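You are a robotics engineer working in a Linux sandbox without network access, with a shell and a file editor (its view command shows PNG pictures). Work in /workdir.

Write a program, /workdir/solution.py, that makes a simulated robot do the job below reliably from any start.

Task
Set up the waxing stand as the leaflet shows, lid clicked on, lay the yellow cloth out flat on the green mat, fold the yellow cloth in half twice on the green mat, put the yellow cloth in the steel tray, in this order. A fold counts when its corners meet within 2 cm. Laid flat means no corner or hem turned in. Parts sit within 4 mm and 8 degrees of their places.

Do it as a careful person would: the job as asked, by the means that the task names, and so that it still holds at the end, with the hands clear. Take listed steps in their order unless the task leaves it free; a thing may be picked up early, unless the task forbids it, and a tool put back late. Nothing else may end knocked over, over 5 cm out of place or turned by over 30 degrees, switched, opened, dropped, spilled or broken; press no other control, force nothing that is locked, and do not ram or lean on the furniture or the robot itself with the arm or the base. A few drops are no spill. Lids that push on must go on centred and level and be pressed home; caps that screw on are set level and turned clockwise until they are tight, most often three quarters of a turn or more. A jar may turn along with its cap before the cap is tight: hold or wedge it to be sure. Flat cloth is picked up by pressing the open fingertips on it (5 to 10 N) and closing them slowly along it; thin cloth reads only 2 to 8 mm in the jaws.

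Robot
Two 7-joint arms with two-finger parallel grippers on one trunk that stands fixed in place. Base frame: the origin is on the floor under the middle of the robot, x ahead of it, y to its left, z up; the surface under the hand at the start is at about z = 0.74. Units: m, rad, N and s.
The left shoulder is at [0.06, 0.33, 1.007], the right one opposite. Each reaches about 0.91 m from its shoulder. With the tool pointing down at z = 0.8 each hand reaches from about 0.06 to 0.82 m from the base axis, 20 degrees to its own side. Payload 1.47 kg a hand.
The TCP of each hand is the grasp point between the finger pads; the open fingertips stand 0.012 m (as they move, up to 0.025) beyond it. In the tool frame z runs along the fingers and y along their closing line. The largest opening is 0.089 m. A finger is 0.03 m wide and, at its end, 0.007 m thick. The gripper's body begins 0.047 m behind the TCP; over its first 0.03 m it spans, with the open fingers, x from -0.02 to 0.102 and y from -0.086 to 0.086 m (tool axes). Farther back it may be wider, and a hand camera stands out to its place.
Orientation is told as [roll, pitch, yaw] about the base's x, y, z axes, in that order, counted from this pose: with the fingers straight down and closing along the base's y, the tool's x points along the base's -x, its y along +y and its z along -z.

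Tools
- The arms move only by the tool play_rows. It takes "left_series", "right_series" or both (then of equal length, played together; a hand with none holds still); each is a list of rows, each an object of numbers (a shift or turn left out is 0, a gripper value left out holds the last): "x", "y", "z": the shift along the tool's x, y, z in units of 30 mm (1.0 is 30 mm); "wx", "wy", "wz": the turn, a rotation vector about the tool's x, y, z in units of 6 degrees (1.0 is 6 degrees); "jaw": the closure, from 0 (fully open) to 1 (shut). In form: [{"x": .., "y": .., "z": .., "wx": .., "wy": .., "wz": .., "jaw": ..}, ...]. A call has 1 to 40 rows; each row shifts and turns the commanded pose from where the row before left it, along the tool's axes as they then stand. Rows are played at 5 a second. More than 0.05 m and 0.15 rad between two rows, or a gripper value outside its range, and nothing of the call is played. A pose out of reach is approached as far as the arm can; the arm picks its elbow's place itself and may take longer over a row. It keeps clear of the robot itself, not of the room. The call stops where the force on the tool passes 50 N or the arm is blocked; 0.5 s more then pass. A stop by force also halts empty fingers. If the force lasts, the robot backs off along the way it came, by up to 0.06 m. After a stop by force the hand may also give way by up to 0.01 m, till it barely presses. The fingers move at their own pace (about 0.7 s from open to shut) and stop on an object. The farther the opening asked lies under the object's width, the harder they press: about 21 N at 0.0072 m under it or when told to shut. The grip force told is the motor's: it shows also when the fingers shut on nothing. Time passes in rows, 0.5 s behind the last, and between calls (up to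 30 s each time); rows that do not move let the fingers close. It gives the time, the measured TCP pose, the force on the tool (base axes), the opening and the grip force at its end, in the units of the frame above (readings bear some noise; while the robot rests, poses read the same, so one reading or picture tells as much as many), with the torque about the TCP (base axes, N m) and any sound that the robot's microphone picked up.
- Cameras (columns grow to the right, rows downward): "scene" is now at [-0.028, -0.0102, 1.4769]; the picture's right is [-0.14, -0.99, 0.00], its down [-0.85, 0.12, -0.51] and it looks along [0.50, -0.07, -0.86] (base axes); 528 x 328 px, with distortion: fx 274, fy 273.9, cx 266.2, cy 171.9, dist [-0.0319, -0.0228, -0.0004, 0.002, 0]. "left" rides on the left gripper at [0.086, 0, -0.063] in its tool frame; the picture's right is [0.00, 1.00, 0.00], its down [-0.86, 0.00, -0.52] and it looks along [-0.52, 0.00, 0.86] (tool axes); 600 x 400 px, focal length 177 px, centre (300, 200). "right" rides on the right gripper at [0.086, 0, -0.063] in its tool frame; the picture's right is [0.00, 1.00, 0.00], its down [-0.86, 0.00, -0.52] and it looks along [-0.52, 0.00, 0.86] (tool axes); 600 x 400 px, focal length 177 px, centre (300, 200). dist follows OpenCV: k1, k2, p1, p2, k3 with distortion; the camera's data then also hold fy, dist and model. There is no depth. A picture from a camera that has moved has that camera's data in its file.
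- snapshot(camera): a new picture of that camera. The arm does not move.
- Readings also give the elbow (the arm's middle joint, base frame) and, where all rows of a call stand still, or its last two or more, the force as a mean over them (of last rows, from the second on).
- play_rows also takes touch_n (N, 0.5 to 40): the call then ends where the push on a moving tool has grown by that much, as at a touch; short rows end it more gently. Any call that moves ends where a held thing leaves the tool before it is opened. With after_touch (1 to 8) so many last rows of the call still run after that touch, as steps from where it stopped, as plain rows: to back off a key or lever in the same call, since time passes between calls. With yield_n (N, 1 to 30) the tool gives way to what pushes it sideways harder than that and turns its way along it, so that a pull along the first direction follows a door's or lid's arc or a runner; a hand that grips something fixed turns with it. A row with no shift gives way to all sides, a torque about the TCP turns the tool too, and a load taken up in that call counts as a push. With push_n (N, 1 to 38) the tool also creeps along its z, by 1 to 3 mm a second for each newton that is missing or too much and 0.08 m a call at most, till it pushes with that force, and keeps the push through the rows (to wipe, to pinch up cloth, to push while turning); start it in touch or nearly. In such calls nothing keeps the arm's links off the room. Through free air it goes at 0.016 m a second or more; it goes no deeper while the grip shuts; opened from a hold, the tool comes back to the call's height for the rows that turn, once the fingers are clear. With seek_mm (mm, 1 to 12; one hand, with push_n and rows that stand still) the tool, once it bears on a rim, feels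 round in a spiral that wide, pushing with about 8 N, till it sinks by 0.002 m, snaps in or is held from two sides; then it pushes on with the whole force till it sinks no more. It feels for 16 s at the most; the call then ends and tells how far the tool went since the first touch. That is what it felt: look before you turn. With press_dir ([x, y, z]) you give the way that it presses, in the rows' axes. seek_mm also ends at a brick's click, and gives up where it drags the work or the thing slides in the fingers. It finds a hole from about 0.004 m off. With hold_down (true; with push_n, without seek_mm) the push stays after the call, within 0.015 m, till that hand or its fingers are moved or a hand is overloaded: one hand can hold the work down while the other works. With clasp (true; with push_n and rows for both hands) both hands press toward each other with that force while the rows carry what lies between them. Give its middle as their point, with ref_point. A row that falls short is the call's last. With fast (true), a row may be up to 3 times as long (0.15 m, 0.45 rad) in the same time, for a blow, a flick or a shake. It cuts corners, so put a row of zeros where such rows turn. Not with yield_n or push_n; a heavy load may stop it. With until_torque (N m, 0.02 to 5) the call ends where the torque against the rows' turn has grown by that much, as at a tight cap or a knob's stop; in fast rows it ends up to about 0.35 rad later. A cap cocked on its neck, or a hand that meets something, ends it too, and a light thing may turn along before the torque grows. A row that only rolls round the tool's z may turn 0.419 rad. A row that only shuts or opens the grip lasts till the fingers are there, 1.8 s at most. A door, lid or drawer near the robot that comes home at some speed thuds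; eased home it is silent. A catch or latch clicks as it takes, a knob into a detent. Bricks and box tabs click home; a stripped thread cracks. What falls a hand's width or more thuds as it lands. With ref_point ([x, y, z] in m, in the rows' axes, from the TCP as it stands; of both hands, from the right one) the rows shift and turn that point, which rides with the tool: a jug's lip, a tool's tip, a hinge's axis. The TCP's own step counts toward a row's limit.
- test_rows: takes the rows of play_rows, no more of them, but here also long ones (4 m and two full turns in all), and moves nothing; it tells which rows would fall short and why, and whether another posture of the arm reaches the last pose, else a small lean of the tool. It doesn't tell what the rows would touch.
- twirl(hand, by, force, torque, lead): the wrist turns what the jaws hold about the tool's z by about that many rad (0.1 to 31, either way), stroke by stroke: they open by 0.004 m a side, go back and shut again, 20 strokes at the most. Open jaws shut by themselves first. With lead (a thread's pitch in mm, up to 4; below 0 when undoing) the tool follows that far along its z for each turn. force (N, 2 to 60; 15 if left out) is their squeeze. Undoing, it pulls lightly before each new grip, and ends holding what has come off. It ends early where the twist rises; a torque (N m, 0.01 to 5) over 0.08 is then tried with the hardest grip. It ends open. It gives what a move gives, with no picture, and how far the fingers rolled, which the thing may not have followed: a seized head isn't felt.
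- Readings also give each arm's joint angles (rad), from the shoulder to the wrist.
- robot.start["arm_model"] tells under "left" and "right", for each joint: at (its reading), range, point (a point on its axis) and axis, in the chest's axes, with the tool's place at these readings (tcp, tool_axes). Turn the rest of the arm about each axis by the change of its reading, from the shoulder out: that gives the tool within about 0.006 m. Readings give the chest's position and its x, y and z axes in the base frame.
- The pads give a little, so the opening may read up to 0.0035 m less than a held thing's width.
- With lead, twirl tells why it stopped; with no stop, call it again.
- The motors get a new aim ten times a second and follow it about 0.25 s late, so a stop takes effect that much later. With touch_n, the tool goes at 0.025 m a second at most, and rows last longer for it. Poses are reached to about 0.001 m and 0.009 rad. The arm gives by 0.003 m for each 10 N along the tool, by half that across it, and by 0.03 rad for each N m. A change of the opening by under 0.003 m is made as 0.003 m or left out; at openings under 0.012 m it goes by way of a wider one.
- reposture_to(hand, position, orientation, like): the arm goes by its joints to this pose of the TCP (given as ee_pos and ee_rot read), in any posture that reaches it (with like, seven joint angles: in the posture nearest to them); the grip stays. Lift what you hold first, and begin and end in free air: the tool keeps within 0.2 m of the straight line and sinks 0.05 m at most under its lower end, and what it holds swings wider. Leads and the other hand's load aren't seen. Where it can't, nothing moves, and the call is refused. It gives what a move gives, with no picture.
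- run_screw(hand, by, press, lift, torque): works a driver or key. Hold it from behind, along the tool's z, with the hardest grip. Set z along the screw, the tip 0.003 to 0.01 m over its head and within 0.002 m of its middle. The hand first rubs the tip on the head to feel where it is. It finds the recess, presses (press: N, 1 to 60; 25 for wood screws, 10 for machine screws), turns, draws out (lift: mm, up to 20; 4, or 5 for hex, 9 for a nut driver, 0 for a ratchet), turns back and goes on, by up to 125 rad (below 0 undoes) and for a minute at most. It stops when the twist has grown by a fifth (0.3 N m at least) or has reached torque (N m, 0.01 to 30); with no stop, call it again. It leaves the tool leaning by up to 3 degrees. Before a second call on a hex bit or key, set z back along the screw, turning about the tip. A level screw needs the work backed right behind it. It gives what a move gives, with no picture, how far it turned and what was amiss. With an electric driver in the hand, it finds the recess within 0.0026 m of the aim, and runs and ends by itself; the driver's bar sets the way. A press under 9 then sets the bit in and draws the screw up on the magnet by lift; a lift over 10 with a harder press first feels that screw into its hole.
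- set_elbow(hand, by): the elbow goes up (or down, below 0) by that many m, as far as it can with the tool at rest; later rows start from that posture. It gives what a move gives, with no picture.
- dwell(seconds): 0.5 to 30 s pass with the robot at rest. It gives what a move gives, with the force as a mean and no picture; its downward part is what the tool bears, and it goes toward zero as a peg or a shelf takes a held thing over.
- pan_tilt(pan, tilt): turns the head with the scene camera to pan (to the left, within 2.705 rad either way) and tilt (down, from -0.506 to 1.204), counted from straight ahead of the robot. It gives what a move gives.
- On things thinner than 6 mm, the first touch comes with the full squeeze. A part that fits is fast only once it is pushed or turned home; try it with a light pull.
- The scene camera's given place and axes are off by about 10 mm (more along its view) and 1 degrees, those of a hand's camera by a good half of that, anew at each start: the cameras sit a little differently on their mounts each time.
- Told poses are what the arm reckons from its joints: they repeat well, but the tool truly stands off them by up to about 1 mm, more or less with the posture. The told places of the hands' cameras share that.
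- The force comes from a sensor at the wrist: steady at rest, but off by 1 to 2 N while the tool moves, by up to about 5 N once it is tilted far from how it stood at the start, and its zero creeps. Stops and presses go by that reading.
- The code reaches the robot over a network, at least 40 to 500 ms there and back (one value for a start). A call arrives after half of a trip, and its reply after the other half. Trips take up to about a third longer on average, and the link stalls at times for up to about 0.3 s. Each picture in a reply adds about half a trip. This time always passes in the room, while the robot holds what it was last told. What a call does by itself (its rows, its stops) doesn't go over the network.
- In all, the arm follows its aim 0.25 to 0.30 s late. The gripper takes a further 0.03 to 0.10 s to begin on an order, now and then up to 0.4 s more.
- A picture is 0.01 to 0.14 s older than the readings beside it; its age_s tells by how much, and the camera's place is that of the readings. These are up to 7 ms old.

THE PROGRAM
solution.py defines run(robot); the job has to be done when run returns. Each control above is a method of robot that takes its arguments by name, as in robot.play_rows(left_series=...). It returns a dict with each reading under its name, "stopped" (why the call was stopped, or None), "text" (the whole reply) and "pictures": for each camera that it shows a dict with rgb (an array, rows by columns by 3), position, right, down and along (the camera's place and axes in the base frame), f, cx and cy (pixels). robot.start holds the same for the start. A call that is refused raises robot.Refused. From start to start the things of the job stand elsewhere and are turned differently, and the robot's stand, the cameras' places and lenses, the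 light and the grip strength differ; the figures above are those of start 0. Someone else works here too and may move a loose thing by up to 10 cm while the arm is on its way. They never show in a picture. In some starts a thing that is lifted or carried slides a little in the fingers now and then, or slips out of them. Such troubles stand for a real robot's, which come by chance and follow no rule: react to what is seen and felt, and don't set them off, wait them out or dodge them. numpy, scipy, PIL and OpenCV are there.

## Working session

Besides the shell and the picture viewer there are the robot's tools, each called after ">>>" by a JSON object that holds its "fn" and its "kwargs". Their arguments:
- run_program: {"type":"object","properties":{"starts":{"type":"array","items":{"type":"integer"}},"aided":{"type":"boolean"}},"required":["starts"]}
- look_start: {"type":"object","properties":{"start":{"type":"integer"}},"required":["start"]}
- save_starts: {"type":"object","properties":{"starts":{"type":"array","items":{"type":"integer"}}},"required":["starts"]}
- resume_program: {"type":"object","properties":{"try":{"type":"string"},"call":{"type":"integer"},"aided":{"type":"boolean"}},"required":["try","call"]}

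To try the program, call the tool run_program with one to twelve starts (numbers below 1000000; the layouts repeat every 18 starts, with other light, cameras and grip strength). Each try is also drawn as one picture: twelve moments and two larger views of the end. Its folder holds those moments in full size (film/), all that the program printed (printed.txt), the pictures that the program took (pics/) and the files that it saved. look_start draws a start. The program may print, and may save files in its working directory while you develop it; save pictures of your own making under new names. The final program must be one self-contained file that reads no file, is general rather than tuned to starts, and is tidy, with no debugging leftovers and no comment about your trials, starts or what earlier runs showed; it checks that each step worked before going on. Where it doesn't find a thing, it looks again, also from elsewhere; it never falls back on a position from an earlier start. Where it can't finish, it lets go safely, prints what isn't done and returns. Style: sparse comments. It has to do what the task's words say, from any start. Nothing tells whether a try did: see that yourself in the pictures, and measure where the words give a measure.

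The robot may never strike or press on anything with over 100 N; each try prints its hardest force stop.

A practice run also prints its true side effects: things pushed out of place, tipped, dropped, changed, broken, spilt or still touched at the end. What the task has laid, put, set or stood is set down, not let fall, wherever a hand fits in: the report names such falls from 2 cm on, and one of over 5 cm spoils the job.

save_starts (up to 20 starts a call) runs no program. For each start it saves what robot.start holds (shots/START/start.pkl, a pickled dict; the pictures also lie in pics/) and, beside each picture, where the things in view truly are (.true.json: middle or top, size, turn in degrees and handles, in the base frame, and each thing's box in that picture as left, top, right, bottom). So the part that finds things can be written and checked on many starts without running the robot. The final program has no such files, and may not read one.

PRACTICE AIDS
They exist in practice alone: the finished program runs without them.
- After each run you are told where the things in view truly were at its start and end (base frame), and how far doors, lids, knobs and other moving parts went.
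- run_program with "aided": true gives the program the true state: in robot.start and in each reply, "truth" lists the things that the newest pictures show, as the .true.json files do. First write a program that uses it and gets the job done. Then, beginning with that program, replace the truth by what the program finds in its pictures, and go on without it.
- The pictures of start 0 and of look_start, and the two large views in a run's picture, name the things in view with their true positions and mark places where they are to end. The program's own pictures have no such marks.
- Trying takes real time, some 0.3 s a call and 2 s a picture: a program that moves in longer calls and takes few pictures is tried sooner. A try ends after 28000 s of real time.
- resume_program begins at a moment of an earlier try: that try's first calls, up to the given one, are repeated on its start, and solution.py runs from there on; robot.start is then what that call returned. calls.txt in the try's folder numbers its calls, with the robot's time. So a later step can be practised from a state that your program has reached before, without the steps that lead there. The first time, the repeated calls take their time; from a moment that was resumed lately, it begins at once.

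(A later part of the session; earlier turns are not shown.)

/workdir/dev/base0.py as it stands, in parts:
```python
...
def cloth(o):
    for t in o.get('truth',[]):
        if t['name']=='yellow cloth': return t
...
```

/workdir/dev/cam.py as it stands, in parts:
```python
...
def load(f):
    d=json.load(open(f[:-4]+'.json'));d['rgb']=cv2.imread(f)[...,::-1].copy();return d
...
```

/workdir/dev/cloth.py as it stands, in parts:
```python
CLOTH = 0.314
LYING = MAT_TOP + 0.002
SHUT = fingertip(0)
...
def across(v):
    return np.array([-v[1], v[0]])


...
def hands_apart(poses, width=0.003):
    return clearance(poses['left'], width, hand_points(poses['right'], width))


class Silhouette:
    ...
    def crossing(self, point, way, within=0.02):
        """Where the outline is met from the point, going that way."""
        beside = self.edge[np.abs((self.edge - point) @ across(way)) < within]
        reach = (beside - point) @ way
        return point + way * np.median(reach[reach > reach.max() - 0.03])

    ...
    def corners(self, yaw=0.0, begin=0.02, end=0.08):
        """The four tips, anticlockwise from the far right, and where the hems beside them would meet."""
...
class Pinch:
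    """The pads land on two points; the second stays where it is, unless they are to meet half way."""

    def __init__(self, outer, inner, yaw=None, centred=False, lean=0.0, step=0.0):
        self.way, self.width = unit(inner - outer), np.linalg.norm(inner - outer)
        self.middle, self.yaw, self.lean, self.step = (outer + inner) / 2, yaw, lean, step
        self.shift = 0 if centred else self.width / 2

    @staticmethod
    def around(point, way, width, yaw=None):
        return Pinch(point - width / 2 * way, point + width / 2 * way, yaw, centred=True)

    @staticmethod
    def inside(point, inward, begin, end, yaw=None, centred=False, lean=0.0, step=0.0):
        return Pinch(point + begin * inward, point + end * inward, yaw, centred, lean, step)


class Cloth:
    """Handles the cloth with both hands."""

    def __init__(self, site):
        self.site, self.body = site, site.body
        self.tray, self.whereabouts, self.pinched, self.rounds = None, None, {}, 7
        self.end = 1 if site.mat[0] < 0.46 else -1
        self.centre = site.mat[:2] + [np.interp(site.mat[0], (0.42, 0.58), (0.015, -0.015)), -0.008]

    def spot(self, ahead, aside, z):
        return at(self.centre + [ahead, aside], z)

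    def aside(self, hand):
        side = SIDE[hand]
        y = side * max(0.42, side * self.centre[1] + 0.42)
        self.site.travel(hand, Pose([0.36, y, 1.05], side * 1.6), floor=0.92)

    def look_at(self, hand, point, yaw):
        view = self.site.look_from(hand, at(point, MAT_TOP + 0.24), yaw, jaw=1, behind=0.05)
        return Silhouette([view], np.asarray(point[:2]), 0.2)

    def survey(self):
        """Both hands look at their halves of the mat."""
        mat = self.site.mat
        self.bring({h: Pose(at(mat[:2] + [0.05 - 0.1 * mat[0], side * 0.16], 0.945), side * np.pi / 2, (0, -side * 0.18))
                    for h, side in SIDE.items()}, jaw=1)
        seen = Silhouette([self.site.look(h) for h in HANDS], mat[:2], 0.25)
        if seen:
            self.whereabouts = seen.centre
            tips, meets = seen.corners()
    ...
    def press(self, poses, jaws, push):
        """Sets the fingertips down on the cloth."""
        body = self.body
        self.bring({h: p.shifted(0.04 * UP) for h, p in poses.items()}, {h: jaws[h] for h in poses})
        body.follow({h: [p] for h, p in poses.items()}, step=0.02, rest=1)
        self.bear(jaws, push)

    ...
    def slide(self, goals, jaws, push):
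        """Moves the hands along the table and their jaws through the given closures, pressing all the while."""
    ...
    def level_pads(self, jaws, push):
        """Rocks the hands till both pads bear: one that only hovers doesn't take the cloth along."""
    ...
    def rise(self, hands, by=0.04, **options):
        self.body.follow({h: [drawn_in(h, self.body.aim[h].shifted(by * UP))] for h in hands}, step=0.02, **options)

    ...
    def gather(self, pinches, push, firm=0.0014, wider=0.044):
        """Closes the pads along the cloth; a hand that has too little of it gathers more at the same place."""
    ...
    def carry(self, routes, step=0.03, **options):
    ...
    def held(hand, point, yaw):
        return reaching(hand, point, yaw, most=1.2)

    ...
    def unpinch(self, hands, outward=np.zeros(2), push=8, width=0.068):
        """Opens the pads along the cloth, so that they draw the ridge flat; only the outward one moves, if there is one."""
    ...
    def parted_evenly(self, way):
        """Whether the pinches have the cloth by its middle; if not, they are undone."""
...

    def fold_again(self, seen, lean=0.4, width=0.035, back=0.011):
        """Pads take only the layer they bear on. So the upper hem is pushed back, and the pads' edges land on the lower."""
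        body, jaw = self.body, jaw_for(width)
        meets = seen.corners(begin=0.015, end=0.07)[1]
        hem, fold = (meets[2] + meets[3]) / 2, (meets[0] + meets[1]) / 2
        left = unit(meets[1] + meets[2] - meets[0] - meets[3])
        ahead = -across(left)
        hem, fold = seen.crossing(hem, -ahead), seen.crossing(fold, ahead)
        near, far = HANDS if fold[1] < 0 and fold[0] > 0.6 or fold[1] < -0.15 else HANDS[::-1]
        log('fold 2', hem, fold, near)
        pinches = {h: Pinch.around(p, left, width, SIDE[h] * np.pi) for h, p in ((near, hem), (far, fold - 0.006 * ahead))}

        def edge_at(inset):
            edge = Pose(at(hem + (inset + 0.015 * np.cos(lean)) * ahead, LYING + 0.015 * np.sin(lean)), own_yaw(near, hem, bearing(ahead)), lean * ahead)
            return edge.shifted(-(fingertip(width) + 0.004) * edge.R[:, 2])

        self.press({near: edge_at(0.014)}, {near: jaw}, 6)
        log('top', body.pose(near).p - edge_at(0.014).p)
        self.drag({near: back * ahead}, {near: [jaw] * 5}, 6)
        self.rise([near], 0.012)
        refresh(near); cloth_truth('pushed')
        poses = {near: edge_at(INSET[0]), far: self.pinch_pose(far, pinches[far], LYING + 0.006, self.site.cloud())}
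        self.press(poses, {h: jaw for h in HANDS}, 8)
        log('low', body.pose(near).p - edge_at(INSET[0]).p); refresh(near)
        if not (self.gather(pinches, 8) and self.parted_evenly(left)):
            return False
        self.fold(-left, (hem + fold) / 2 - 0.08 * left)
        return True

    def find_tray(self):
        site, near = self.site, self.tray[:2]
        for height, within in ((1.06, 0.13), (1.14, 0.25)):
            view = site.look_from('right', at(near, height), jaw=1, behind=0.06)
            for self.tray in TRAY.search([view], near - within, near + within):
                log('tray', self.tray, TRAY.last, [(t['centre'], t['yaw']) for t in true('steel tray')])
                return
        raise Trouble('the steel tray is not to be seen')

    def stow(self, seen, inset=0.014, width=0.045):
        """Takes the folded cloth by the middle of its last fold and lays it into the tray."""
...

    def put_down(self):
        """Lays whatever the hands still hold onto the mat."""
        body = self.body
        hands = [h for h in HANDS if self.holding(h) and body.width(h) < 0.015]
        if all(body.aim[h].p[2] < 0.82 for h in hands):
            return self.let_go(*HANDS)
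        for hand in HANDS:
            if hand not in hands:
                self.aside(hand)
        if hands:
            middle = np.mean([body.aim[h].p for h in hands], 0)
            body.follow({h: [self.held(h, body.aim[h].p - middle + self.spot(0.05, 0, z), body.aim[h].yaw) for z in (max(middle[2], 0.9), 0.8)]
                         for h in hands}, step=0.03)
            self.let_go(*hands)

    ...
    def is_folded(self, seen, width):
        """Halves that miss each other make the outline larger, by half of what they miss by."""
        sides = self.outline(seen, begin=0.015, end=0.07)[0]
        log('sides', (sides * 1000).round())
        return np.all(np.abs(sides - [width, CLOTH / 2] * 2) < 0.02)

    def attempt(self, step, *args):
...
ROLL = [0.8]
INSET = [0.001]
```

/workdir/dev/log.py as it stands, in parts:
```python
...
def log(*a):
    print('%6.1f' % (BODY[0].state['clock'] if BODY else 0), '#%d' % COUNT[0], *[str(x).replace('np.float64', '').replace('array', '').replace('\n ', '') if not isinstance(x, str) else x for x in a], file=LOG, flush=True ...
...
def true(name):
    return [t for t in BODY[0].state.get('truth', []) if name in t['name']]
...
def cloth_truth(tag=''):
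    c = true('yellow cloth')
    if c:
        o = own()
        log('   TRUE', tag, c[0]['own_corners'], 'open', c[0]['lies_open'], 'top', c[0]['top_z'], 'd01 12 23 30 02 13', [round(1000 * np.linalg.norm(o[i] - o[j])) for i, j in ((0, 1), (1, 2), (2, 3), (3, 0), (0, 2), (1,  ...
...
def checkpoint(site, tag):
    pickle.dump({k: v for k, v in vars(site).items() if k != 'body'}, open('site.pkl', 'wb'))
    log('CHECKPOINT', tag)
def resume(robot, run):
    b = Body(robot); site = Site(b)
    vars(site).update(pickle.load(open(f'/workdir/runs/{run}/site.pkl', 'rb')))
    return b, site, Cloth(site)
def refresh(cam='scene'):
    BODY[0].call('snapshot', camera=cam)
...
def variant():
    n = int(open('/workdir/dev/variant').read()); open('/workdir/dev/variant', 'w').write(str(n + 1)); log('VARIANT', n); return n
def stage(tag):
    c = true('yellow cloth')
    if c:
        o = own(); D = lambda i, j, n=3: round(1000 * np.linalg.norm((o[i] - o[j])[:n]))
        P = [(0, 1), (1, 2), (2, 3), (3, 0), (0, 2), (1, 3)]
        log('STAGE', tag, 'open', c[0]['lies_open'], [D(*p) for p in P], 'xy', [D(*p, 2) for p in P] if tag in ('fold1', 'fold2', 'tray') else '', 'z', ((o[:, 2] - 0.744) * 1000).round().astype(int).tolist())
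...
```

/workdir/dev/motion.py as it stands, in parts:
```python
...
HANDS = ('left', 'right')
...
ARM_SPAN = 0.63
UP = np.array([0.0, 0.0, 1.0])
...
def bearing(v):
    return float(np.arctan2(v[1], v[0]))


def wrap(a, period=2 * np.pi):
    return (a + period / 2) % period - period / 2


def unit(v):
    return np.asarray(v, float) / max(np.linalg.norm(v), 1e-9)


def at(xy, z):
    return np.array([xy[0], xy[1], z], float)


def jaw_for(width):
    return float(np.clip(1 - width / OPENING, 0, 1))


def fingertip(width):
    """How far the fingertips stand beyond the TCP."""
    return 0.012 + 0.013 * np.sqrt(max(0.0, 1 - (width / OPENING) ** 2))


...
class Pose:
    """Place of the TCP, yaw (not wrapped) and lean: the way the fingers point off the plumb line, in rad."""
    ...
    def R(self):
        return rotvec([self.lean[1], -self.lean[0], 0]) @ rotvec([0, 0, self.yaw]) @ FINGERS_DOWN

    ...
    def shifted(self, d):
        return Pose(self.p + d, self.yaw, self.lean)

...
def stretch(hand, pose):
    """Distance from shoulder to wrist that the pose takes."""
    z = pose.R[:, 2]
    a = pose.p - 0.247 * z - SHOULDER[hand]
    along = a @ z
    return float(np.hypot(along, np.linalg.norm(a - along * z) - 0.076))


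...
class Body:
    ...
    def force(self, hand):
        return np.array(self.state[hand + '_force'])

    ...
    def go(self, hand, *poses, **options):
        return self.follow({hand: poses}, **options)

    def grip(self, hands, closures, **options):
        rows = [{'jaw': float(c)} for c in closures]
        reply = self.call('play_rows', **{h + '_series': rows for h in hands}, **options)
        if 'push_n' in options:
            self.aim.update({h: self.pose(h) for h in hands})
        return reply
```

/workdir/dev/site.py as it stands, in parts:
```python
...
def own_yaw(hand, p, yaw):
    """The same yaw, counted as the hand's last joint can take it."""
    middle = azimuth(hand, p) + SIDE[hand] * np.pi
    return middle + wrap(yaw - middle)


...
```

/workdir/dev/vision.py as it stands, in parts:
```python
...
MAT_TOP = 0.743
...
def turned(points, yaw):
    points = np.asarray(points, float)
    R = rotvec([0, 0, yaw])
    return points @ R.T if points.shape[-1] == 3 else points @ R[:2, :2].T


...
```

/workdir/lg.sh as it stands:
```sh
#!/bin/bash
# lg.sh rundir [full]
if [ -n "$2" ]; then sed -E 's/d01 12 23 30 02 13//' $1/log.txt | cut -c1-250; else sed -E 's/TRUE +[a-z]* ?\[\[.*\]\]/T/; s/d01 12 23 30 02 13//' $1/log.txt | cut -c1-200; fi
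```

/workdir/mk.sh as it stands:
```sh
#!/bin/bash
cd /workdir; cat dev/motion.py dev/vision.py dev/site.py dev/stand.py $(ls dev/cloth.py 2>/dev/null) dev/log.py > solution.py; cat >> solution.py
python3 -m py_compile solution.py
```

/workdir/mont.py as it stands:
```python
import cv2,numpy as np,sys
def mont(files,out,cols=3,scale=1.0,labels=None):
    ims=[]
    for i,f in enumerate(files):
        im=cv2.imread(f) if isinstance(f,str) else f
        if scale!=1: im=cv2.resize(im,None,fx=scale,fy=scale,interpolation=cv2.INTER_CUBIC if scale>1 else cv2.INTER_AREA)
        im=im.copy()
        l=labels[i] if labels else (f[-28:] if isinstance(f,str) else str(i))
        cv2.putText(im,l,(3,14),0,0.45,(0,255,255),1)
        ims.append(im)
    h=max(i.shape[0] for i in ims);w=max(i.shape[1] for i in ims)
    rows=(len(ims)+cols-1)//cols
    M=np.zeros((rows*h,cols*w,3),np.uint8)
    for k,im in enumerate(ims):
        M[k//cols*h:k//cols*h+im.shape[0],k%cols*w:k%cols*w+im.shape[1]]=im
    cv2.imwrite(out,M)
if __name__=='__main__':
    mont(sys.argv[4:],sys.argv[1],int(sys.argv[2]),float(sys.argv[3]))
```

>>> {"fn": "resume_program", "kwargs": {"try": "098_start9", "call": 100, "aided": true}}

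```text
start 9: the program ran to its end; ended at 269 s after 37 calls; force stops 0; side effects: none; picture: runs/100_start9/film.png
truly, at the start (base frame, m): wax pot middle [0.485, 0.148, 0.769], turned -152.0 degrees; felt dauber middle [0.293, 0.392, 0.777], turned 164.0 degrees; billet rest middle [0.426, 0.244, 0.767], turned 126.0 degrees; billet rest middle [0.558, 0.216, 0.767], turned 167.0 degrees; sample billet middle [0.392, 0.393, 0.752], turned 78.0 degrees; pot lid middle [0.371, 0.15, 0.748], turned 165.0 degrees; yellow cloth middle [0.448, -0.466, 0.763], its own corners [[0.429, -0.427, 0.745], [0.38, -0.544, 0.774], [0.447, -0.49, 0.774], [0.566, -0.39, 0.741]], 28% lying open; green mat top [0.385, -0.105, 0.743], turned -90.0 degrees; leaflet middle [0.729, 0.172, 0.873], turned -80.0 degrees; steel tray middle [0.418, -0.461, 0.752], turned -98.0 degrees
truly, at the end (base frame, m): wax pot middle [0.485, 0.148, 0.769], turned -152.0 degrees; felt dauber middle [0.293, 0.392, 0.777], turned 164.0 degrees; billet rest middle [0.426, 0.244, 0.767], turned 126.0 degrees; billet rest middle [0.558, 0.216, 0.767], turned 167.0 degrees; sample billet middle [0.392, 0.393, 0.752], turned 78.0 degrees; pot lid middle [0.371, 0.15, 0.748], turned 165.0 degrees; yellow cloth middle [0.443, -0.111, 0.746], its own corners [[0.377, -0.274, 0.746], [0.378, 0.045, 0.744], [0.353, 0.019, 0.744], [0.354, -0.236, 0.744]], 50% lying open; green mat top [0.385, -0.105, 0.743], turned -90.0 degrees; wax tray top [0.418, -0.461, 0.744], turned -98.0 degrees; steel tray middle [0.418, -0.461, 0.752], turned -98.0 degrees; leaflet middle [0.729, 0.172, 0.873], turned -80.0 degrees
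```

```bash
cd /workdir; ./lg.sh runs/100_start9 1
```

```text
 192.6 #0 CHECKPOINT 
 194.3 #3 survey 0.536 True blunt [3. 4. 4. 2.] sides [321. 158. 319. 158.]
 194.3 #3    TRUE  [[0.377, -0.274, 0.745], [0.378, 0.045, 0.744], [0.377, 0.046, 0.744], [0.378, -0.27, 0.746]] open 0.51 top 0.751  [319, 1, 316, 4, 320, 315]
 205.4 #7   imbalance [-0.4] [(29.8)]
 206.9 #8   imbalance [-0.4] [(29.7)]
 208.3 #9   imbalance [-0.43] [(31.5)]
 209.7 #10   imbalance [-0.33] [(31.3)]
 211.1 #11   imbalance [-0.39] [(31.2)]
 221.4 #13 pinched [(([ 0.3904, -0.1972,  0.7693]), ([ 0.01, -0.  ]), 0.0039)]
 222.6 #14 lifted [0.002]
 222.6 #14    TRUE  [[0.377, -0.274, 0.745], [0.378, 0.045, 0.744], [0.367, 0.034, 0.744], [0.379, -0.25, 0.748]] open 0.5 top 0.761  [319, 16, 284, 24, 308, 295]
 222.6 #15    TRUE push 30 [[0.377, -0.274, 0.745], [0.378, 0.045, 0.744], [0.367, 0.034, 0.744], [0.379, -0.25, 0.748]] open 0.5 top 0.761  [319, 16, 284, 24, 308, 295]
 233.4 #21   imbalance [-0.55] [(18.3)]
 234.8 #22   imbalance [-0.49] [(17.0)]
 236.3 #23   imbalance [-0.21] [(16.6)]
 245.1 #24 pinched [(([ 0.3881, -0.0181,  0.7698]), ([ 0.02, -0.  ]), 0.0059)]
 246.3 #25 lifted [0.002]
 246.3 #25    TRUE  [[0.377, -0.274, 0.745], [0.378, 0.045, 0.744], [0.362, 0.006, 0.76], [0.372, -0.26, 0.746]] open 0.48 top 0.763  [319, 45, 267, 15, 281, 305]
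 246.3 #26    TRUE push 18 [[0.377, -0.274, 0.745], [0.378, 0.045, 0.744], [0.362, 0.006, 0.76], [0.372, -0.26, 0.746]] open 0.48 top 0.763  [319, 45, 267, 15, 281, 305]
 254.7 #31   imbalance [-0.87] [(3.3)]
 256.4 #32   imbalance [-0.04] [(3.5)]
 265.0 #33 pinched [(([ 0.3858, -0.1131,  0.7701]), ([ 0.01, -0.01]), 0.002)]
 266.2 #34 lifted [0.002]
 266.2 #34    TRUE  [[0.377, -0.274, 0.746], [0.378, 0.045, 0.744], [0.353, 0.019, 0.744], [0.354, -0.236, 0.744]] open 0.5 top 0.764  [319, 36, 255, 44, 294, 282]
 266.2 #35    TRUE push 4 [[0.377, -0.274, 0.746], [0.378, 0.045, 0.744], [0.353, 0.019, 0.744], [0.354, -0.236, 0.744]] open 0.5 top 0.764  [319, 36, 255, 44, 294, 282]
```

```bash
cd /workdir; python3 - <<'E'
s=open('dev/cloth.py').read()
a=s.index("    def fold_again("); b=s.index("    def find_tray(")
s=s[:a]+'''    @staticmethod
    def on_edge(hand, point, inward, lean, width, z=LYING):
        """The pose that has the fingertips' outer edge over the point; with a lean, that edge is the lowest."""
        middle = at(point + 0.015 * np.cos(lean) * inward, z + 0.015 * abs(np.sin(lean)))
        pose = Pose(middle, own_yaw(hand, point, bearing(inward)), lean * inward)
        return pose.shifted(-fingertip(width) * pose.R[:, 2])

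    def fold_again(self, seen, width=0.035, back=0.01):
        """Pads take only the layer they bear on: they push the upper hem back and then rock onto the lower one."""
        body, jaws = self.body, {h: jaw_for(width) for h in HANDS}
        meets = seen.corners(begin=0.015, end=0.07)[1]
        hem, fold = (meets[2] + meets[3]) / 2, (meets[0] + meets[1]) / 2
        left = unit(meets[1] + meets[2] - meets[0] - meets[3])
        ahead = -across(left)
        hem, fold = seen.crossing(hem, -ahead), seen.crossing(fold, ahead)
        near, far = HANDS if fold[1] < 0 and fold[0] > 0.6 or fold[1] < -0.15 else HANDS[::-1]
        poses = {near: self.on_edge(near, hem - 0.003 * ahead, ahead, -0.05, width, LYING + 0.004)}
        for lean in np.arange(0.2, -0.5, -0.02):
            poses[far] = self.on_edge(far, fold + (0.002 + 0.04 * min(0.15, 0.2 - lean)) * ahead, -ahead, lean, width, LYING + 0.005)
            if stretch(far, poses[far].shifted(0.04 * UP)) < ARM_SPAN:
                break
        log('fold 2', hem, fold, near, lean, hands_apart(poses, width))
        self.press(poses, jaws, 6)
        self.level_pads(jaws, 6)
        refresh(near); cloth_truth('landed')
        for by, leans in ((back, (-0.05, -0.05)), (0, (-0.05, 0.15)), (0, (0.15, 0.4))):
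            a, b = (self.on_edge(near, hem + k * by * ahead, ahead, lean, width) for k, lean in enumerate(leans))
            here = body.aim[near]
            self.slide({near: Pose(here.p + b.p - a.p, here.yaw, here.lean + b.lean - a.lean), far: body.aim[far]},
                       {h: [jaws[h]] * 5 for h in HANDS}, 6)
            log('rock', body.aim[near].p - self.on_edge(near, hem + (back - 0.003) * ahead, ahead, leans[1], width).p, body.force(near)); refresh(near)
        pinches = {h: Pinch.around(p, left, width) for h, p in ((near, hem), (far, fold))}
        if not (self.gather(pinches, 7) and self.parted_evenly(left)):
            return False
        self.fold(-left, (hem + fold) / 2 - 0.08 * left)
        return True

'''+s[b:]
s=s.replace("INSET = [0.001]\n","")
open('dev/cloth.py','w').write(s)
E
cat > dev/run_x.py <<'E'
@guarded
def run(robot):
    b,site,c=resume(robot,'098_start9'); checkpoint(site,'')
    seen=c.survey()
    c.fold_again(seen)
    seen=c.survey(); stage('fold2'); c.is_folded(seen,CLOTH/2)
E
./mk.sh < dev/run_x.py
```

```text
(no output)
```

>>> {"fn": "resume_program", "kwargs": {"try": "098_start9", "call": 100, "aided": true}}

```text
start 9: the program ran to its end; ended at 267 s after 34 calls; force stops 0; side effects: wax cloth is still touched; picture: runs/101_start9/film.png
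truly, at the start (base frame, m): wax pot middle [0.485, 0.148, 0.769], turned -152.0 degrees; felt dauber middle [0.293, 0.392, 0.777], turned 164.0 degrees; billet rest middle [0.426, 0.244, 0.767], turned 126.0 degrees; billet rest middle [0.558, 0.216, 0.767], turned 167.0 degrees; sample billet middle [0.392, 0.393, 0.752], turned 78.0 degrees; pot lid middle [0.371, 0.15, 0.748], turned 165.0 degrees; yellow cloth middle [0.448, -0.466, 0.763], its own corners [[0.429, -0.427, 0.745], [0.38, -0.544, 0.774], [0.447, -0.49, 0.774], [0.566, -0.39, 0.741]], 28% lying open; green mat top [0.385, -0.105, 0.743], turned -90.0 degrees; leaflet middle [0.729, 0.172, 0.873], turned -80.0 degrees; steel tray middle [0.418, -0.461, 0.752], turned -98.0 degrees
truly, at the end (base frame, m): wax pot middle [0.485, 0.148, 0.769], turned -152.0 degrees; felt dauber middle [0.293, 0.392, 0.777], turned 164.0 degrees; billet rest middle [0.426, 0.244, 0.767], turned 126.0 degrees; billet rest middle [0.558, 0.216, 0.767], turned 167.0 degrees; sample billet middle [0.392, 0.393, 0.752], turned 78.0 degrees; pot lid middle [0.371, 0.15, 0.748], turned 165.0 degrees; yellow cloth middle [0.407, -0.259, 0.824], its own corners [[0.351, -0.225, 0.785], [0.329, -0.198, 0.801], [0.365, -0.16, 0.833], [0.344, -0.225, 0.787]], 13% lying open; green mat top [0.385, -0.105, 0.743], turned -90.0 degrees; wax tray top [0.418, -0.461, 0.744], turned -98.0 degrees; steel tray middle [0.418, -0.461, 0.752], turned -98.0 degrees; leaflet middle [0.729, 0.172, 0.873], turned -80.0 degrees
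```

```bash
cd /workdir; ./lg.sh runs/101_start9 1; ls runs/101_start9/pics/*.png | tr '\n' ' '
```

```text
 192.6 #0 CHECKPOINT 
 194.3 #3 survey 0.536 True blunt [3. 4. 4. 2.] sides [321. 158. 319. 158.]
 194.3 #3    TRUE  [[0.377, -0.274, 0.745], [0.378, 0.045, 0.744], [0.377, 0.046, 0.744], [0.378, -0.27, 0.746]] open 0.51 top 0.751  [319, 1, 316, 4, 320, 315]
 194.3 #3 fold 2 [ 0.3731 -0.1131] [ 0.5361 -0.1129] right 0.2 0.03374161632811321
 206.6 #7   imbalance [ 0.02 -0.63] [(7.3), (6.1)]
 208.0 #8   imbalance [-0.31  0.08] [(7.3), (5.9)]
 209.4 #9   imbalance [0.04 0.08] [(5.9), (5.8)]
 209.4 #10    TRUE landed [[0.377, -0.274, 0.745], [0.378, 0.045, 0.744], [0.377, 0.046, 0.744], [0.378, -0.27, 0.746]] open 0.51 top 0.751  [319, 1, 316, 4, 320, 315]
 211.5 #11 rock [-0.0013  0.0024  0.    ] [-3.   0.3  6.4]
 213.6 #13 rock [-0.0001  0.0021 -0.0002] [-0.5 -1.1  6.2]
 215.8 #15 rock [ 0.0006  0.0028 -0.001 ] [-0.1  0.   7.7]
 215.8 #16   imbalance [ 0.71 -0.1 ] [(7.7), (7.4)]
 217.3 #17   imbalance [ 0.28 -0.02] [(8.2), (7.2)]
 218.7 #18   imbalance [ 0.39 -0.27] [(7.7), (7.1)]
 220.1 #19   imbalance [-0.45 -0.11] [(5.6), (7.3)]
 221.5 #20   imbalance [-0.18 -0.05] [(5.2), (7.5)]
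 234.5 #21 pinched [(([ 0.384 , -0.1123,  0.772 ]), ([0.4 , 0.01]), 0.0036), (([ 0.5275, -0.1146,  0.7697]), ([-0.19, -0.  ]), 0.0)]
 235.8 #22 lifted [0.002, 0.0]
 235.8 #22    TRUE  [[0.367, -0.259, 0.745], [0.371, 0.033, 0.744], [0.371, 0.031, 0.744], [0.37, -0.252, 0.747]] open 0.48 top 0.77  [292, 2, 283, 8, 290, 285]
 239.6 #24   imbalance [-0.09] [(6.9)]
 248.4 #25 pinched [(([ 0.5283, -0.115 ,  0.7693]), ([-0.19,  0.  ]), 0.0)]
 249.6 #26 lifted [0.0]
 249.6 #26    TRUE  [[0.367, -0.259, 0.745], [0.371, 0.033, 0.744], [0.371, 0.031, 0.744], [0.37, -0.252, 0.747]] open 0.48 top 0.77  [292, 2, 283, 8, 290, 285]
 253.6 #28   imbalance [0.16] [(6.6)]
 257.8 #29 pinched [(([ 0.5278, -0.1149,  0.7696]), ([-0.19, -0.  ]), 0.0)]
 258.7 #30    >> play_rows ['stopped in row 3 (left hand): the held thing left the tool; the commanded pose is now the measured one']
 258.7 #30 lifted [0.0]
 258.7 #30    TRUE  [[0.367, -0.259, 0.745], [0.371, 0.033, 0.744], [0.371, 0.031, 0.744], [0.37, -0.252, 0.747]] open 0.48 top 0.77  [292, 2, 283, 8, 290, 285]
 266.7 #34 survey 0.152 False blunt [18.  2. 15.  0.] sides [144. 140. 137.  86.]
 266.7 #34    TRUE  [[0.351, -0.225, 0.785], [0.329, -0.198, 0.801], [0.365, -0.16, 0.833], [0.344, -0.225, 0.787]] open 0.12 top 0.931  [38, 61, 82, 7, 82, 34]
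 266.7 #34 STAGE fold2 open 0.12 [38, 61, 82, 7, 82, 34] xy [35, 52, 68, 7, 66, 31] z [41, 57, 89, 43]
 266.7 #34 sides [140. 121. 115.  70.]
runs/101_start9/pics/127_right.png runs/101_start9/pics/129_left.png runs/101_start9/pics/130_right.png runs/101_start9/pics/138_right.png runs/101_start9/pics/140_right.png runs/101_start9/pics/142_right.png runs/101_start9/pics/145_right.png runs/101_start9/pics/165_left.png runs/101_start9/pics/166_right.png 
```

```bash
cd /workdir; python3 - <<'E'
s=open('dev/cloth.py').read()
s=s.replace("""        for lean in np.arange(0.2, -0.5, -0.02):
            poses[far] = self.on_edge(far, fold + (0.002 + 0.04 * min(0.15, 0.2 - lean)) * ahead, -ahead, lean, width, LYING + 0.005)""",
"""        for lean in np.arange(0.1, -0.5, -0.02):
            poses[far] = self.on_edge(far, fold + np.interp(lean, (-0.1, 0.1), (0.015, -0.004)) * ahead, -ahead, lean, width, LYING + 0.005)""")
open('dev/cloth.py','w').write(s)
E
cat > dev/run_x.py <<'E'
@guarded
def run(robot):
    b,site,c=resume(robot,'098_start9'); checkpoint(site,'')
    seen=c.survey()
    c.attempt(c.fold_again,seen)
    seen=c.survey(); stage('fold2'); c.is_folded(seen,CLOTH/2)
E
./mk.sh < dev/run_x.py
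```

```text
(no output)
```

>>> {"fn": "resume_program", "kwargs": {"try": "098_start9", "call": 100, "aided": true}}

```text
start 9: the program ran to its end; ended at 256 s after 37 calls; force stops 0; side effects: none; picture: runs/102_start9/film.png
truly, at the start (base frame, m): wax pot middle [0.485, 0.148, 0.769], turned -152.0 degrees; felt dauber middle [0.293, 0.392, 0.777], turned 164.0 degrees; billet rest middle [0.426, 0.244, 0.767], turned 126.0 degrees; billet rest middle [0.558, 0.216, 0.767], turned 167.0 degrees; sample billet middle [0.392, 0.393, 0.752], turned 78.0 degrees; pot lid middle [0.371, 0.15, 0.748], turned 165.0 degrees; yellow cloth middle [0.448, -0.466, 0.763], its own corners [[0.429, -0.427, 0.745], [0.38, -0.544, 0.774], [0.447, -0.49, 0.774], [0.566, -0.39, 0.741]], 28% lying open; green mat top [0.385, -0.105, 0.743], turned -90.0 degrees; leaflet middle [0.729, 0.172, 0.873], turned -80.0 degrees; steel tray middle [0.418, -0.461, 0.752], turned -98.0 degrees
truly, at the end (base frame, m): wax pot middle [0.485, 0.148, 0.769], turned -152.0 degrees; felt dauber middle [0.293, 0.392, 0.777], turned 164.0 degrees; billet rest middle [0.426, 0.244, 0.767], turned 126.0 degrees; billet rest middle [0.558, 0.216, 0.767], turned 167.0 degrees; sample billet middle [0.392, 0.393, 0.752], turned 78.0 degrees; pot lid middle [0.371, 0.15, 0.748], turned 165.0 degrees; yellow cloth middle [0.456, -0.128, 0.746], its own corners [[0.384, -0.049, 0.744], [0.385, -0.046, 0.745], [0.385, -0.05, 0.746], [0.385, -0.056, 0.744]], 26% lying open; green mat top [0.385, -0.105, 0.743], turned -90.0 degrees; wax tray top [0.418, -0.461, 0.744], turned -98.0 degrees; steel tray middle [0.418, -0.461, 0.752], turned -98.0 degrees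; leaflet middle [0.729, 0.172, 0.873], turned -80.0 degrees
```

```bash
cd /workdir; ./lg.sh runs/102_start9 1; python3 sr.py 2 1.5 102_9
```

```text
 192.6 #0 CHECKPOINT 
 194.3 #3 survey 0.536 True blunt [3. 4. 4. 2.] sides [321. 158. 319. 158.]
 194.3 #3    TRUE  [[0.377, -0.274, 0.745], [0.378, 0.045, 0.744], [0.377, 0.046, 0.744], [0.378, -0.27, 0.746]] open 0.51 top 0.751  [319, 1, 316, 4, 320, 315]
 194.3 #3 fold 2 [ 0.3731 -0.1131] [ 0.5361 -0.1129] right 0.1 0.01739933715915344
 207.2 #7   imbalance [ 0.35 -0.42] [(6.1), (6.5)]
 208.6 #8   imbalance [-0.42 -0.3 ] [(5.5), (7.2)]
 210.0 #9   imbalance [-0.03  0.27] [(6.0), (6.1)]
 211.4 #10   imbalance [-0.12  0.18] [(7.2), (5.9)]
 211.4 #11    TRUE landed [[0.377, -0.274, 0.745], [0.378, 0.045, 0.744], [0.378, 0.045, 0.745], [0.378, -0.27, 0.746]] open 0.51 top 0.751  [319, 1, 315, 4, 319, 315]
 213.6 #12 rock [-0.0014  0.002   0.0001] [-2.8 -0.2  6.7]
 215.7 #14 rock [-0.0003  0.0018 -0.0005] [-0.7 -0.6  6. ]
 217.8 #16 rock [ 0.0003  0.0019 -0.0013] [-0.9 -0.7  7.8]
 217.8 #17   imbalance [-0.44 -0.08] [(7.8), (5.9)]
 219.4 #18   imbalance [-0.48 -0.1 ] [(7.8), (7.3)]
 220.8 #19   imbalance [-0.42 -0.03] [(9.6), (7.3)]
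 222.2 #20   imbalance [ 0.22 -0.35] [(8.5), (6.0)]
 223.6 #21   imbalance [ 0.01 -0.32] [(6.4), (7.4)]
 232.6 #23 pinched [(([ 0.3854, -0.1093,  0.772 ]), ([ 0.4 , -0.01]), 0.0045), (([ 0.5194, -0.114 ,  0.7698]), ([-0.09,  0.01]), 0.0017)]
 233.9 #24 lifted [0.002, 0.0017]
 233.9 #24    TRUE  [[0.374, -0.257, 0.744], [0.379, 0.034, 0.744], [0.381, 0.033, 0.745], [0.38, -0.252, 0.747]] open 0.46 top 0.769  [291, 2, 285, 8, 290, 286]
 233.9 #25   lengths left [145. 144.]
 233.9 #25    TRUE  [[0.374, -0.257, 0.744], [0.379, 0.034, 0.744], [0.381, 0.033, 0.745], [0.38, -0.252, 0.747]] open 0.46 top 0.769  [291, 2, 285, 8, 290, 286]
 233.9 #26   lengths right [141. 148.]
 233.9 #26    TRUE  [[0.374, -0.257, 0.744], [0.379, 0.034, 0.744], [0.381, 0.033, 0.745], [0.38, -0.252, 0.747]] open 0.46 top 0.769  [291, 2, 285, 8, 290, 286]
 238.9 #29    TRUE hang [[0.386, -0.013, 0.763], [0.383, 0.012, 0.763], [0.386, 0.013, 0.766], [0.392, -0.013, 0.768]] open 0.08 top 0.925  [25, 4, 27, 8, 26, 27]
 243.1 #31    TRUE down [[0.384, -0.048, 0.744], [0.383, -0.043, 0.745], [0.385, -0.044, 0.746], [0.385, -0.055, 0.744]] open 0.25 top 0.774  [5, 2, 11, 7, 5, 12]
 256.2 #37 survey 0.263 True blunt [9. 2. 3. 7.] sides [153. 157. 160. 146.]
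 256.2 #37    TRUE  [[0.384, -0.049, 0.744], [0.385, -0.046, 0.745], [0.385, -0.05, 0.746], [0.385, -0.056, 0.744]] open 0.26 top 0.761  [3, 4, 6, 7, 2, 10]
 256.2 #37 STAGE fold2 open 0.26 [3, 4, 6, 7, 2, 10] xy [3, 4, 6, 7, 1, 10] z [0, 1, 2, 0]
 256.2 #37 sides [163. 161. 166. 154.]
```

View /workdir/v/a.png

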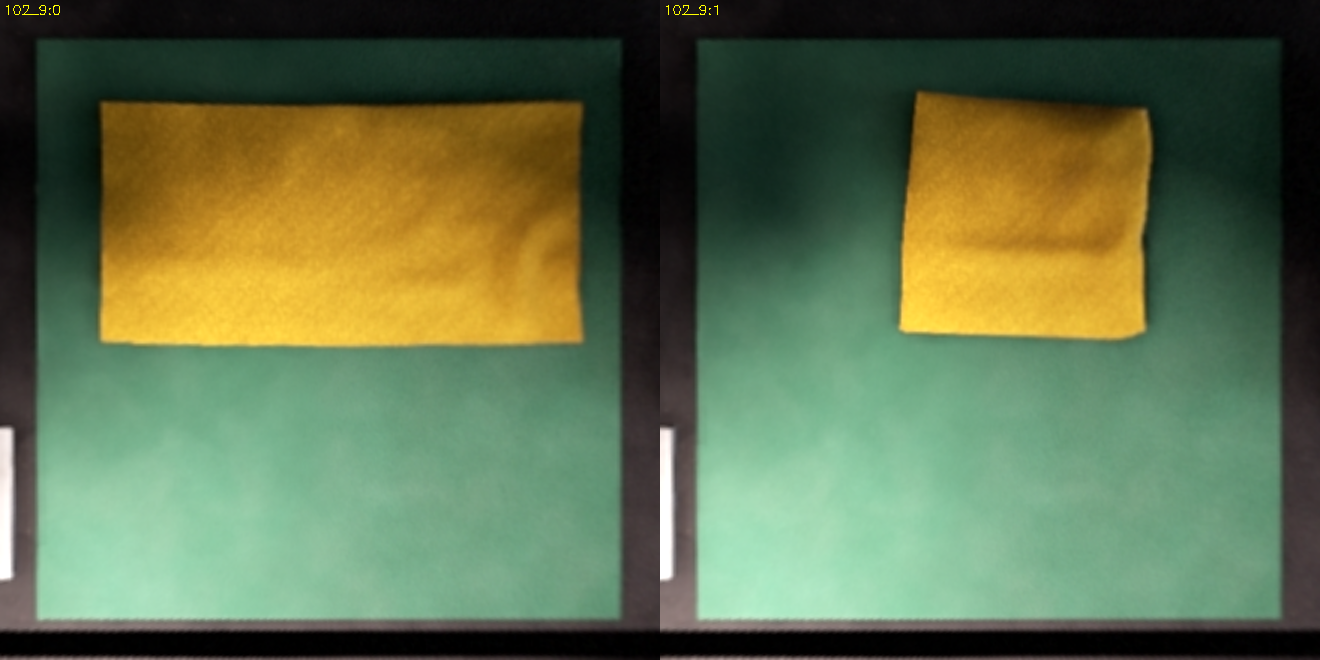

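```bash
cd /workdir; for v in 4 5 6; do sed -n '/def stow/,/return True/p' dev/cloth_v$v.py | head -30; echo; done; grep -l "STAGE tray" runs/*/log.txt | head -20; grep -h "STAGE tray\|STAGE fold2" $(grep -l "STAGE tray" runs/*/log.txt) | cut -c1-150; tail -1 runs/102_start9/calls.txt
```

```text
    def stow(self, seen, inner=0.032, step=0.004):
        """Takes the folded cloth by the middle of its last fold and lays it into the tray."""
        body, hand = self.body, 'right'
        meets = seen.corners(begin=0.015, end=0.07)[1]
        fold, hem = (meets[0] + meets[3]) / 2, (meets[1] + meets[2]) / 2
        inward = unit(hem - fold)
        fold, hem = seen.crossing(fold, -inward), seen.crossing(hem, inward)
        log('stow', fold, hem)
        if not self.pinch({hand: Pinch.inside(fold, inward, -0.014, inner, -np.pi, step=step)}, top=LYING + 0.004):
            self.let_go(hand)
            return False
        here = body.aim[hand]
        turn = wrap(self.tray[2] - bearing(inward), np.pi / 2)
        way, depth = -turned(inward, turn), CLOTH / 2 - inner + 0.01
        end, top = depth - CLOTH / 4, MAT_TOP + SHUT + depth + 0.012
        self.carry({hand: [self.held(hand, at(here.p[:2] + 0.04 * k * inward, z), here.yaw) for k, z in ((0.7, top - 0.07), (1, top + 0.025))]}, step=0.02)
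        refresh(hand); cloth_truth('hang')
        path = ((-0.2, top + 0.025), (-0.18, top), (-0.15, top - 0.03), (0, 0.78))
        self.carry({hand: [self.held(hand, at(self.tray[:2] + (end + s) * way, z), here.yaw + turn) for s, z in path]}, step=0.02)
        refresh(hand); cloth_truth('down')
        body.grip([hand], [jaw_for(0.03)])
        body.go(hand, *(drawn_in(hand, body.aim[hand].shifted(at(s * way, z))) for s, z in ((0.025, 0.008), (0.03, 0.07))), step=0.012)
        return True

    def stow(self, seen, inset=0.014, width=0.04):
        """Takes the folded cloth by the middle of its last fold and lays it into the tray."""
        body, hand = self.body, 'right'
        meets = seen.corners(begin=0.015, end=0.07)[1]
        fold, hem = (meets[0] + meets[3]) / 2, (meets[1] + meets[2]) / 2
        inward = unit(hem - fold)
        fold, hem = seen.crossing(fold, -inward), seen.crossing(hem, inward)
        log('stow', fold, hem)
        if not self.pinch({hand: Pinch.around(fold + inset * inward, across(inward), width, -1.5 * np.pi)}, push=9, top=LYING + 0.004):
            return False
        here = body.aim[hand]
        turn = wrap(self.tray[2] - bearing(inward), np.pi / 2)
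        way, depth = -turned(inward, turn), CLOTH / 2 - inset
        end, top = depth - CLOTH / 4, MAT_TOP + SHUT + depth + 0.012
        self.carry({hand: [self.held(hand, at(here.p[:2] + 0.04 * k * inward, z), here.yaw) for k, z in ((0.7, top - 0.07), (1, top + 0.025))]}, step=0.02, rest=2)
        refresh(hand); log(body.aim[hand].p); cloth_truth('hang')
        path = ((-0.15, top + 0.025), (-0.14, top - 0.01), (-0.11, top - 0.04), (0, 0.778))
        self.carry({hand: [self.held(hand, at(self.tray[:2] + (end + s) * way, z), here.yaw + turn) for s, z in path]}, step=0.02)
        refresh(hand); cloth_truth('down')
        self.bear({hand: 1}, 4)
        self.drag({hand: np.zeros(2)}, {hand: np.linspace(jaw_for(0.012), jaw_for(width), 6)}, 4)
        self.rise([hand], 0.06)
        return True

    def stow(self, seen, inset=0.014, width=0.04):
        """Takes the folded cloth by the middle of its last fold and lays it into the tray."""
        body, hand = self.body, 'right'
        meets = seen.corners(begin=0.015, end=0.07)[1]
        fold, hem = (meets[0] + meets[3]) / 2, (meets[1] + meets[2]) / 2
        inward = unit(hem - fold)
        fold, hem = seen.crossing(fold, -inward), seen.crossing(hem, inward)
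        log('stow', fold, hem)
        if not self.pinch({hand: Pinch.around(fold + inset * inward, across(inward), width, -1.5 * np.pi)}, push=9, top=LYING + 0.004):
            return False
        here = body.aim[hand]
        turn = wrap(self.tray[2] - bearing(inward), np.pi / 2)
        way, depth = -turned(inward, turn), CLOTH / 2 - inset
        end, top = depth - CLOTH / 4, MAT_TOP + SHUT + depth + 0.012
        self.carry({hand: [self.held(hand, at(here.p[:2] + 0.04 * k * inward, z), here.yaw) for k, z in ((0.7, top - 0.07), (1, top + 0.025))]}, step=0.02, rest=2)
        refresh(hand); log(body.aim[hand].p); cloth_truth('hang')
        path = ((-0.15, top + 0.025), (-0.14, top - 0.01), (-0.11, top - 0.04), (0, 0.778))
        self.carry({hand: [self.held(hand, at(self.tray[:2] + (end + s) * way, z), here.yaw + turn) for s, z in path]}, step=0.02)
        refresh(hand); cloth_truth('down')
        self.bear({hand: 1}, 4)
        self.drag({hand: np.zeros(2)}, {hand: np.linspace(jaw_for(0.012), jaw_for(width), 6)}, 4)
        self.rise([hand], 0.06)
        return True

runs/057_start17/log.txt
runs/057_start6/log.txt
runs/057_start8/log.txt
 400.5 #184 STAGE fold2 open 0.25 [9, 24, 17, 14, 18, 19] xy [6, 11, 8, 14, 10, 18] z [6, 0, 21, 6]
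 439.2 #205 STAGE tray open 0.26 [11, 25, 19, 12, 25, 12] xy [10, 9, 11, 12, 18, 10] z [6, 1, 24, 8]
 334.6 #161 STAGE fold2 open 0.25 [9, 8, 48, 40, 15, 45] xy [7, 8, 48, 40, 14, 45] z [6, 1, 1, -1]
 372.9 #182 STAGE tray open 0.26 [20, 4, 26, 14, 19, 25] xy [19, 4, 26, 12, 18, 25] z [8, 2, 2, 0]
 356.7 #158 STAGE fold2 open 0.27 [90, 24, 80, 24, 104, 65] xy [90, 24, 80, 24, 104, 65] z [0, 0, 0, 0]
 396.1 #179 STAGE tray open 0.35 [169, 41, 173, 34, 207, 136] xy [169, 41, 173, 33, 206, 136] z [9, -3, 1, 1]
137 256.4 s snapshot
```

```bash
cd /workdir; python3 - <<'E'
import json,glob,numpy as np
for s in range(18):
    T={}
    for f in glob.glob(f'shots/{s}/pics/*.true.json'):
        d=json.load(open(f)); d=d if isinstance(d,list) else d.get('things',d)
        for t in d: T[t['name']]=t
    m=[t for n,t in T.items() if 'green mat' in n]; t=[t for n,t in T.items() if 'steel tray' in n]
    if m and t:
        m,t=m[0],t[0]; mc=np.array(m.get('top',m.get('centre'))); tc=np.array(t['centre'])
        print(s,mc[:2],(tc-mc)[:2].round(3),tc[:2],round((t['yaw']+45)%90-45),'reach',round(np.hypot(tc[0]-0.06,tc[1]+0.33),2))
E
```

```text
0 [ 0.435 -0.055] [-0.032 -0.376] [ 0.403 -0.431] -27 reach 0.36
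1 [0.585 0.045] [-0.034 -0.367] [ 0.551 -0.322] 23 reach 0.49
2 [0.535 0.045] [ 0.025 -0.359] [ 0.56  -0.314] 18 reach 0.5
3 [0.485 0.095] [-0.031 -0.356] [ 0.454 -0.261] 6 reach 0.4
4 [ 0.435 -0.055] [-0.058 -0.341] [ 0.377 -0.396] -5 reach 0.32
5 [0.535 0.045] [ 0.046 -0.323] [ 0.581 -0.278] 0 reach 0.52
6 [ 0.435 -0.055] [ 0.036 -0.376] [ 0.471 -0.431] -14 reach 0.42
7 [0.535 0.045] [ 0.03  -0.378] [ 0.565 -0.333] -3 reach 0.51
8 [ 0.485 -0.005] [ 0.05  -0.363] [ 0.535 -0.368] 18 reach 0.48
9 [ 0.385 -0.105] [ 0.033 -0.356] [ 0.418 -0.461] -8 reach 0.38
10 [ 0.535 -0.005] [-0.069 -0.363] [ 0.466 -0.368] -1 reach 0.41
11 [ 0.585 -0.055] [ 0.027 -0.367] [ 0.612 -0.422] 24 reach 0.56
12 [ 0.535 -0.055] [ 0.057 -0.371] [ 0.592 -0.426] 37 reach 0.54
13 [ 0.385 -0.205] [ 0.   -0.38] [ 0.385 -0.585] -20 reach 0.41
14 [ 0.585 -0.055] [-0.022 -0.354] [ 0.563 -0.409] 19 reach 0.51
16 [ 0.585 -0.055] [-0.035 -0.358] [ 0.55  -0.413] -13 reach 0.5
```

```bash
cd /workdir; python3 - <<'E'
s=open('dev/cloth.py').read()
a=s.index("    def stow("); b=s.index("    def put_down(")
s=s[:a]+'''    def stow(self, seen, inner=0.02):
        """Takes the folded cloth by the middle of its last fold and draws it over the rim into the tray."""
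        body, hand = self.body, 'right'
        meets = seen.corners(begin=0.015, end=0.07)[1]
        fold, hem = (meets[0] + meets[3]) / 2, (meets[1] + meets[2]) / 2
        inward = unit(hem - fold)
        fold = seen.crossing(fold, -inward)
        log('stow', fold, hem)
        pinch = Pinch.inside(fold, inward, -0.012, inner, -np.pi, step=0.004) if inner else Pinch.around(fold + 0.012 * inward, across(inward), 0.035, -1.5 * np.pi)
        if not self.pinch({hand: pinch}, push=7, top=LYING + 0.004):
            return False
        refresh(hand); cloth_truth('held')
        here = body.aim[hand]
        turn = wrap(self.tray[2] - bearing(inward), np.pi / 2)
        way = -turned(inward, turn)
        end = self.tray[:2] + (CLOTH / 4 - 0.018) * way
        path = ((-0.22, 0.05), (-0.14, 0.055), (-0.02, 0.045), (0, 0.012))
        self.carry({hand: [self.held(hand, at(end + s * way, MAT_TOP + SHUT + z), here.yaw + turn) for s, z in path]}, step=0.015)
        refresh(hand); cloth_truth('down')
        if inner:
            body.grip([hand], [jaw_for(0.02)])
            body.go(hand, *(body.aim[hand].shifted(at(s * way, z)) for s, z in ((0.015, 0), (0.025, 0.03), (0.025, 0.07))), step=0.012)
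        else:
            self.unpinch([hand], push=5, width=0.045)
            self.rise([hand], 0.06)
        return True

'''+s[b:]
open('dev/cloth.py','w').write(s)
E
cat > dev/run_x.py <<'E'
@guarded
def run(robot):
    b,site,c=resume(robot,'098_start9'); checkpoint(site,'')
    seen=c.survey(); c.tray=np.array([0.418,-0.461,-0.14])
    c.aside('left'); c.find_tray()
    c.attempt(c.stow,seen,[0.02,0][variant()%2]); c.look_at('right',c.tray,-3); stage('tray')
E
echo 0 > dev/variant; ./mk.sh < dev/run_x.py
```

```text
(no output)
```

>>> {"fn": "resume_program", "kwargs": {"try": "102_start9", "call": 137, "aided": true}}

```text
start 9: the program ran to its end; ended at 308 s after 32 calls; force stops 0; side effects: none; picture: runs/103_start9/film.png
truly, at the start (base frame, m): wax pot middle [0.485, 0.148, 0.769], turned -152.0 degrees; felt dauber middle [0.293, 0.392, 0.777], turned 164.0 degrees; billet rest middle [0.426, 0.244, 0.767], turned 126.0 degrees; billet rest middle [0.558, 0.216, 0.767], turned 167.0 degrees; sample billet middle [0.392, 0.393, 0.752], turned 78.0 degrees; pot lid middle [0.371, 0.15, 0.748], turned 165.0 degrees; yellow cloth middle [0.448, -0.466, 0.763], its own corners [[0.429, -0.427, 0.745], [0.38, -0.544, 0.774], [0.447, -0.49, 0.774], [0.566, -0.39, 0.741]], 28% lying open; green mat top [0.385, -0.105, 0.743], turned -90.0 degrees; leaflet middle [0.729, 0.172, 0.873], turned -80.0 degrees; steel tray middle [0.418, -0.461, 0.752], turned -98.0 degrees
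truly, at the end (base frame, m): wax pot middle [0.485, 0.148, 0.769], turned -152.0 degrees; felt dauber middle [0.293, 0.392, 0.777], turned 164.0 degrees; billet rest middle [0.426, 0.244, 0.767], turned 126.0 degrees; billet rest middle [0.558, 0.216, 0.767], turned 167.0 degrees; sample billet middle [0.392, 0.393, 0.752], turned 78.0 degrees; pot lid middle [0.371, 0.15, 0.748], turned 165.0 degrees; yellow cloth middle [0.415, -0.462, 0.747], its own corners [[0.354, -0.369, 0.746], [0.359, -0.37, 0.747], [0.344, -0.395, 0.747], [0.357, -0.371, 0.745]], 27% lying open; green mat top [0.385, -0.105, 0.743], turned -90.0 degrees; wax tray top [0.418, -0.461, 0.744], turned -98.0 degrees; steel tray middle [0.418, -0.461, 0.752], turned -98.0 degrees
```

>>> {"fn": "resume_program", "kwargs": {"try": "102_start9", "call": 137, "aided": true}}

```text
start 9: the program ran to its end; ended at 318 s after 32 calls; force stops 0; side effects: none; picture: runs/104_start9/film.png
truly, at the start (base frame, m): wax pot middle [0.485, 0.148, 0.769], turned -152.0 degrees; felt dauber middle [0.293, 0.392, 0.777], turned 164.0 degrees; billet rest middle [0.426, 0.244, 0.767], turned 126.0 degrees; billet rest middle [0.558, 0.216, 0.767], turned 167.0 degrees; sample billet middle [0.392, 0.393, 0.752], turned 78.0 degrees; pot lid middle [0.371, 0.15, 0.748], turned 165.0 degrees; yellow cloth middle [0.448, -0.466, 0.763], its own corners [[0.429, -0.427, 0.745], [0.38, -0.544, 0.774], [0.447, -0.49, 0.774], [0.566, -0.39, 0.741]], 28% lying open; green mat top [0.385, -0.105, 0.743], turned -90.0 degrees; leaflet middle [0.729, 0.172, 0.873], turned -80.0 degrees; steel tray middle [0.418, -0.461, 0.752], turned -98.0 degrees
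truly, at the end (base frame, m): wax pot middle [0.485, 0.148, 0.769], turned -152.0 degrees; felt dauber middle [0.293, 0.392, 0.777], turned 164.0 degrees; billet rest middle [0.426, 0.244, 0.767], turned 126.0 degrees; billet rest middle [0.558, 0.216, 0.767], turned 167.0 degrees; sample billet middle [0.392, 0.393, 0.752], turned 78.0 degrees; pot lid middle [0.371, 0.15, 0.748], turned 165.0 degrees; yellow cloth middle [0.42, -0.456, 0.747], its own corners [[0.36, -0.365, 0.745], [0.362, -0.363, 0.746], [0.367, -0.376, 0.748], [0.359, -0.373, 0.745]], 26% lying open; green mat top [0.385, -0.105, 0.743], turned -90.0 degrees; wax tray top [0.418, -0.461, 0.744], turned -98.0 degrees; steel tray middle [0.418, -0.461, 0.752], turned -98.0 degrees
```

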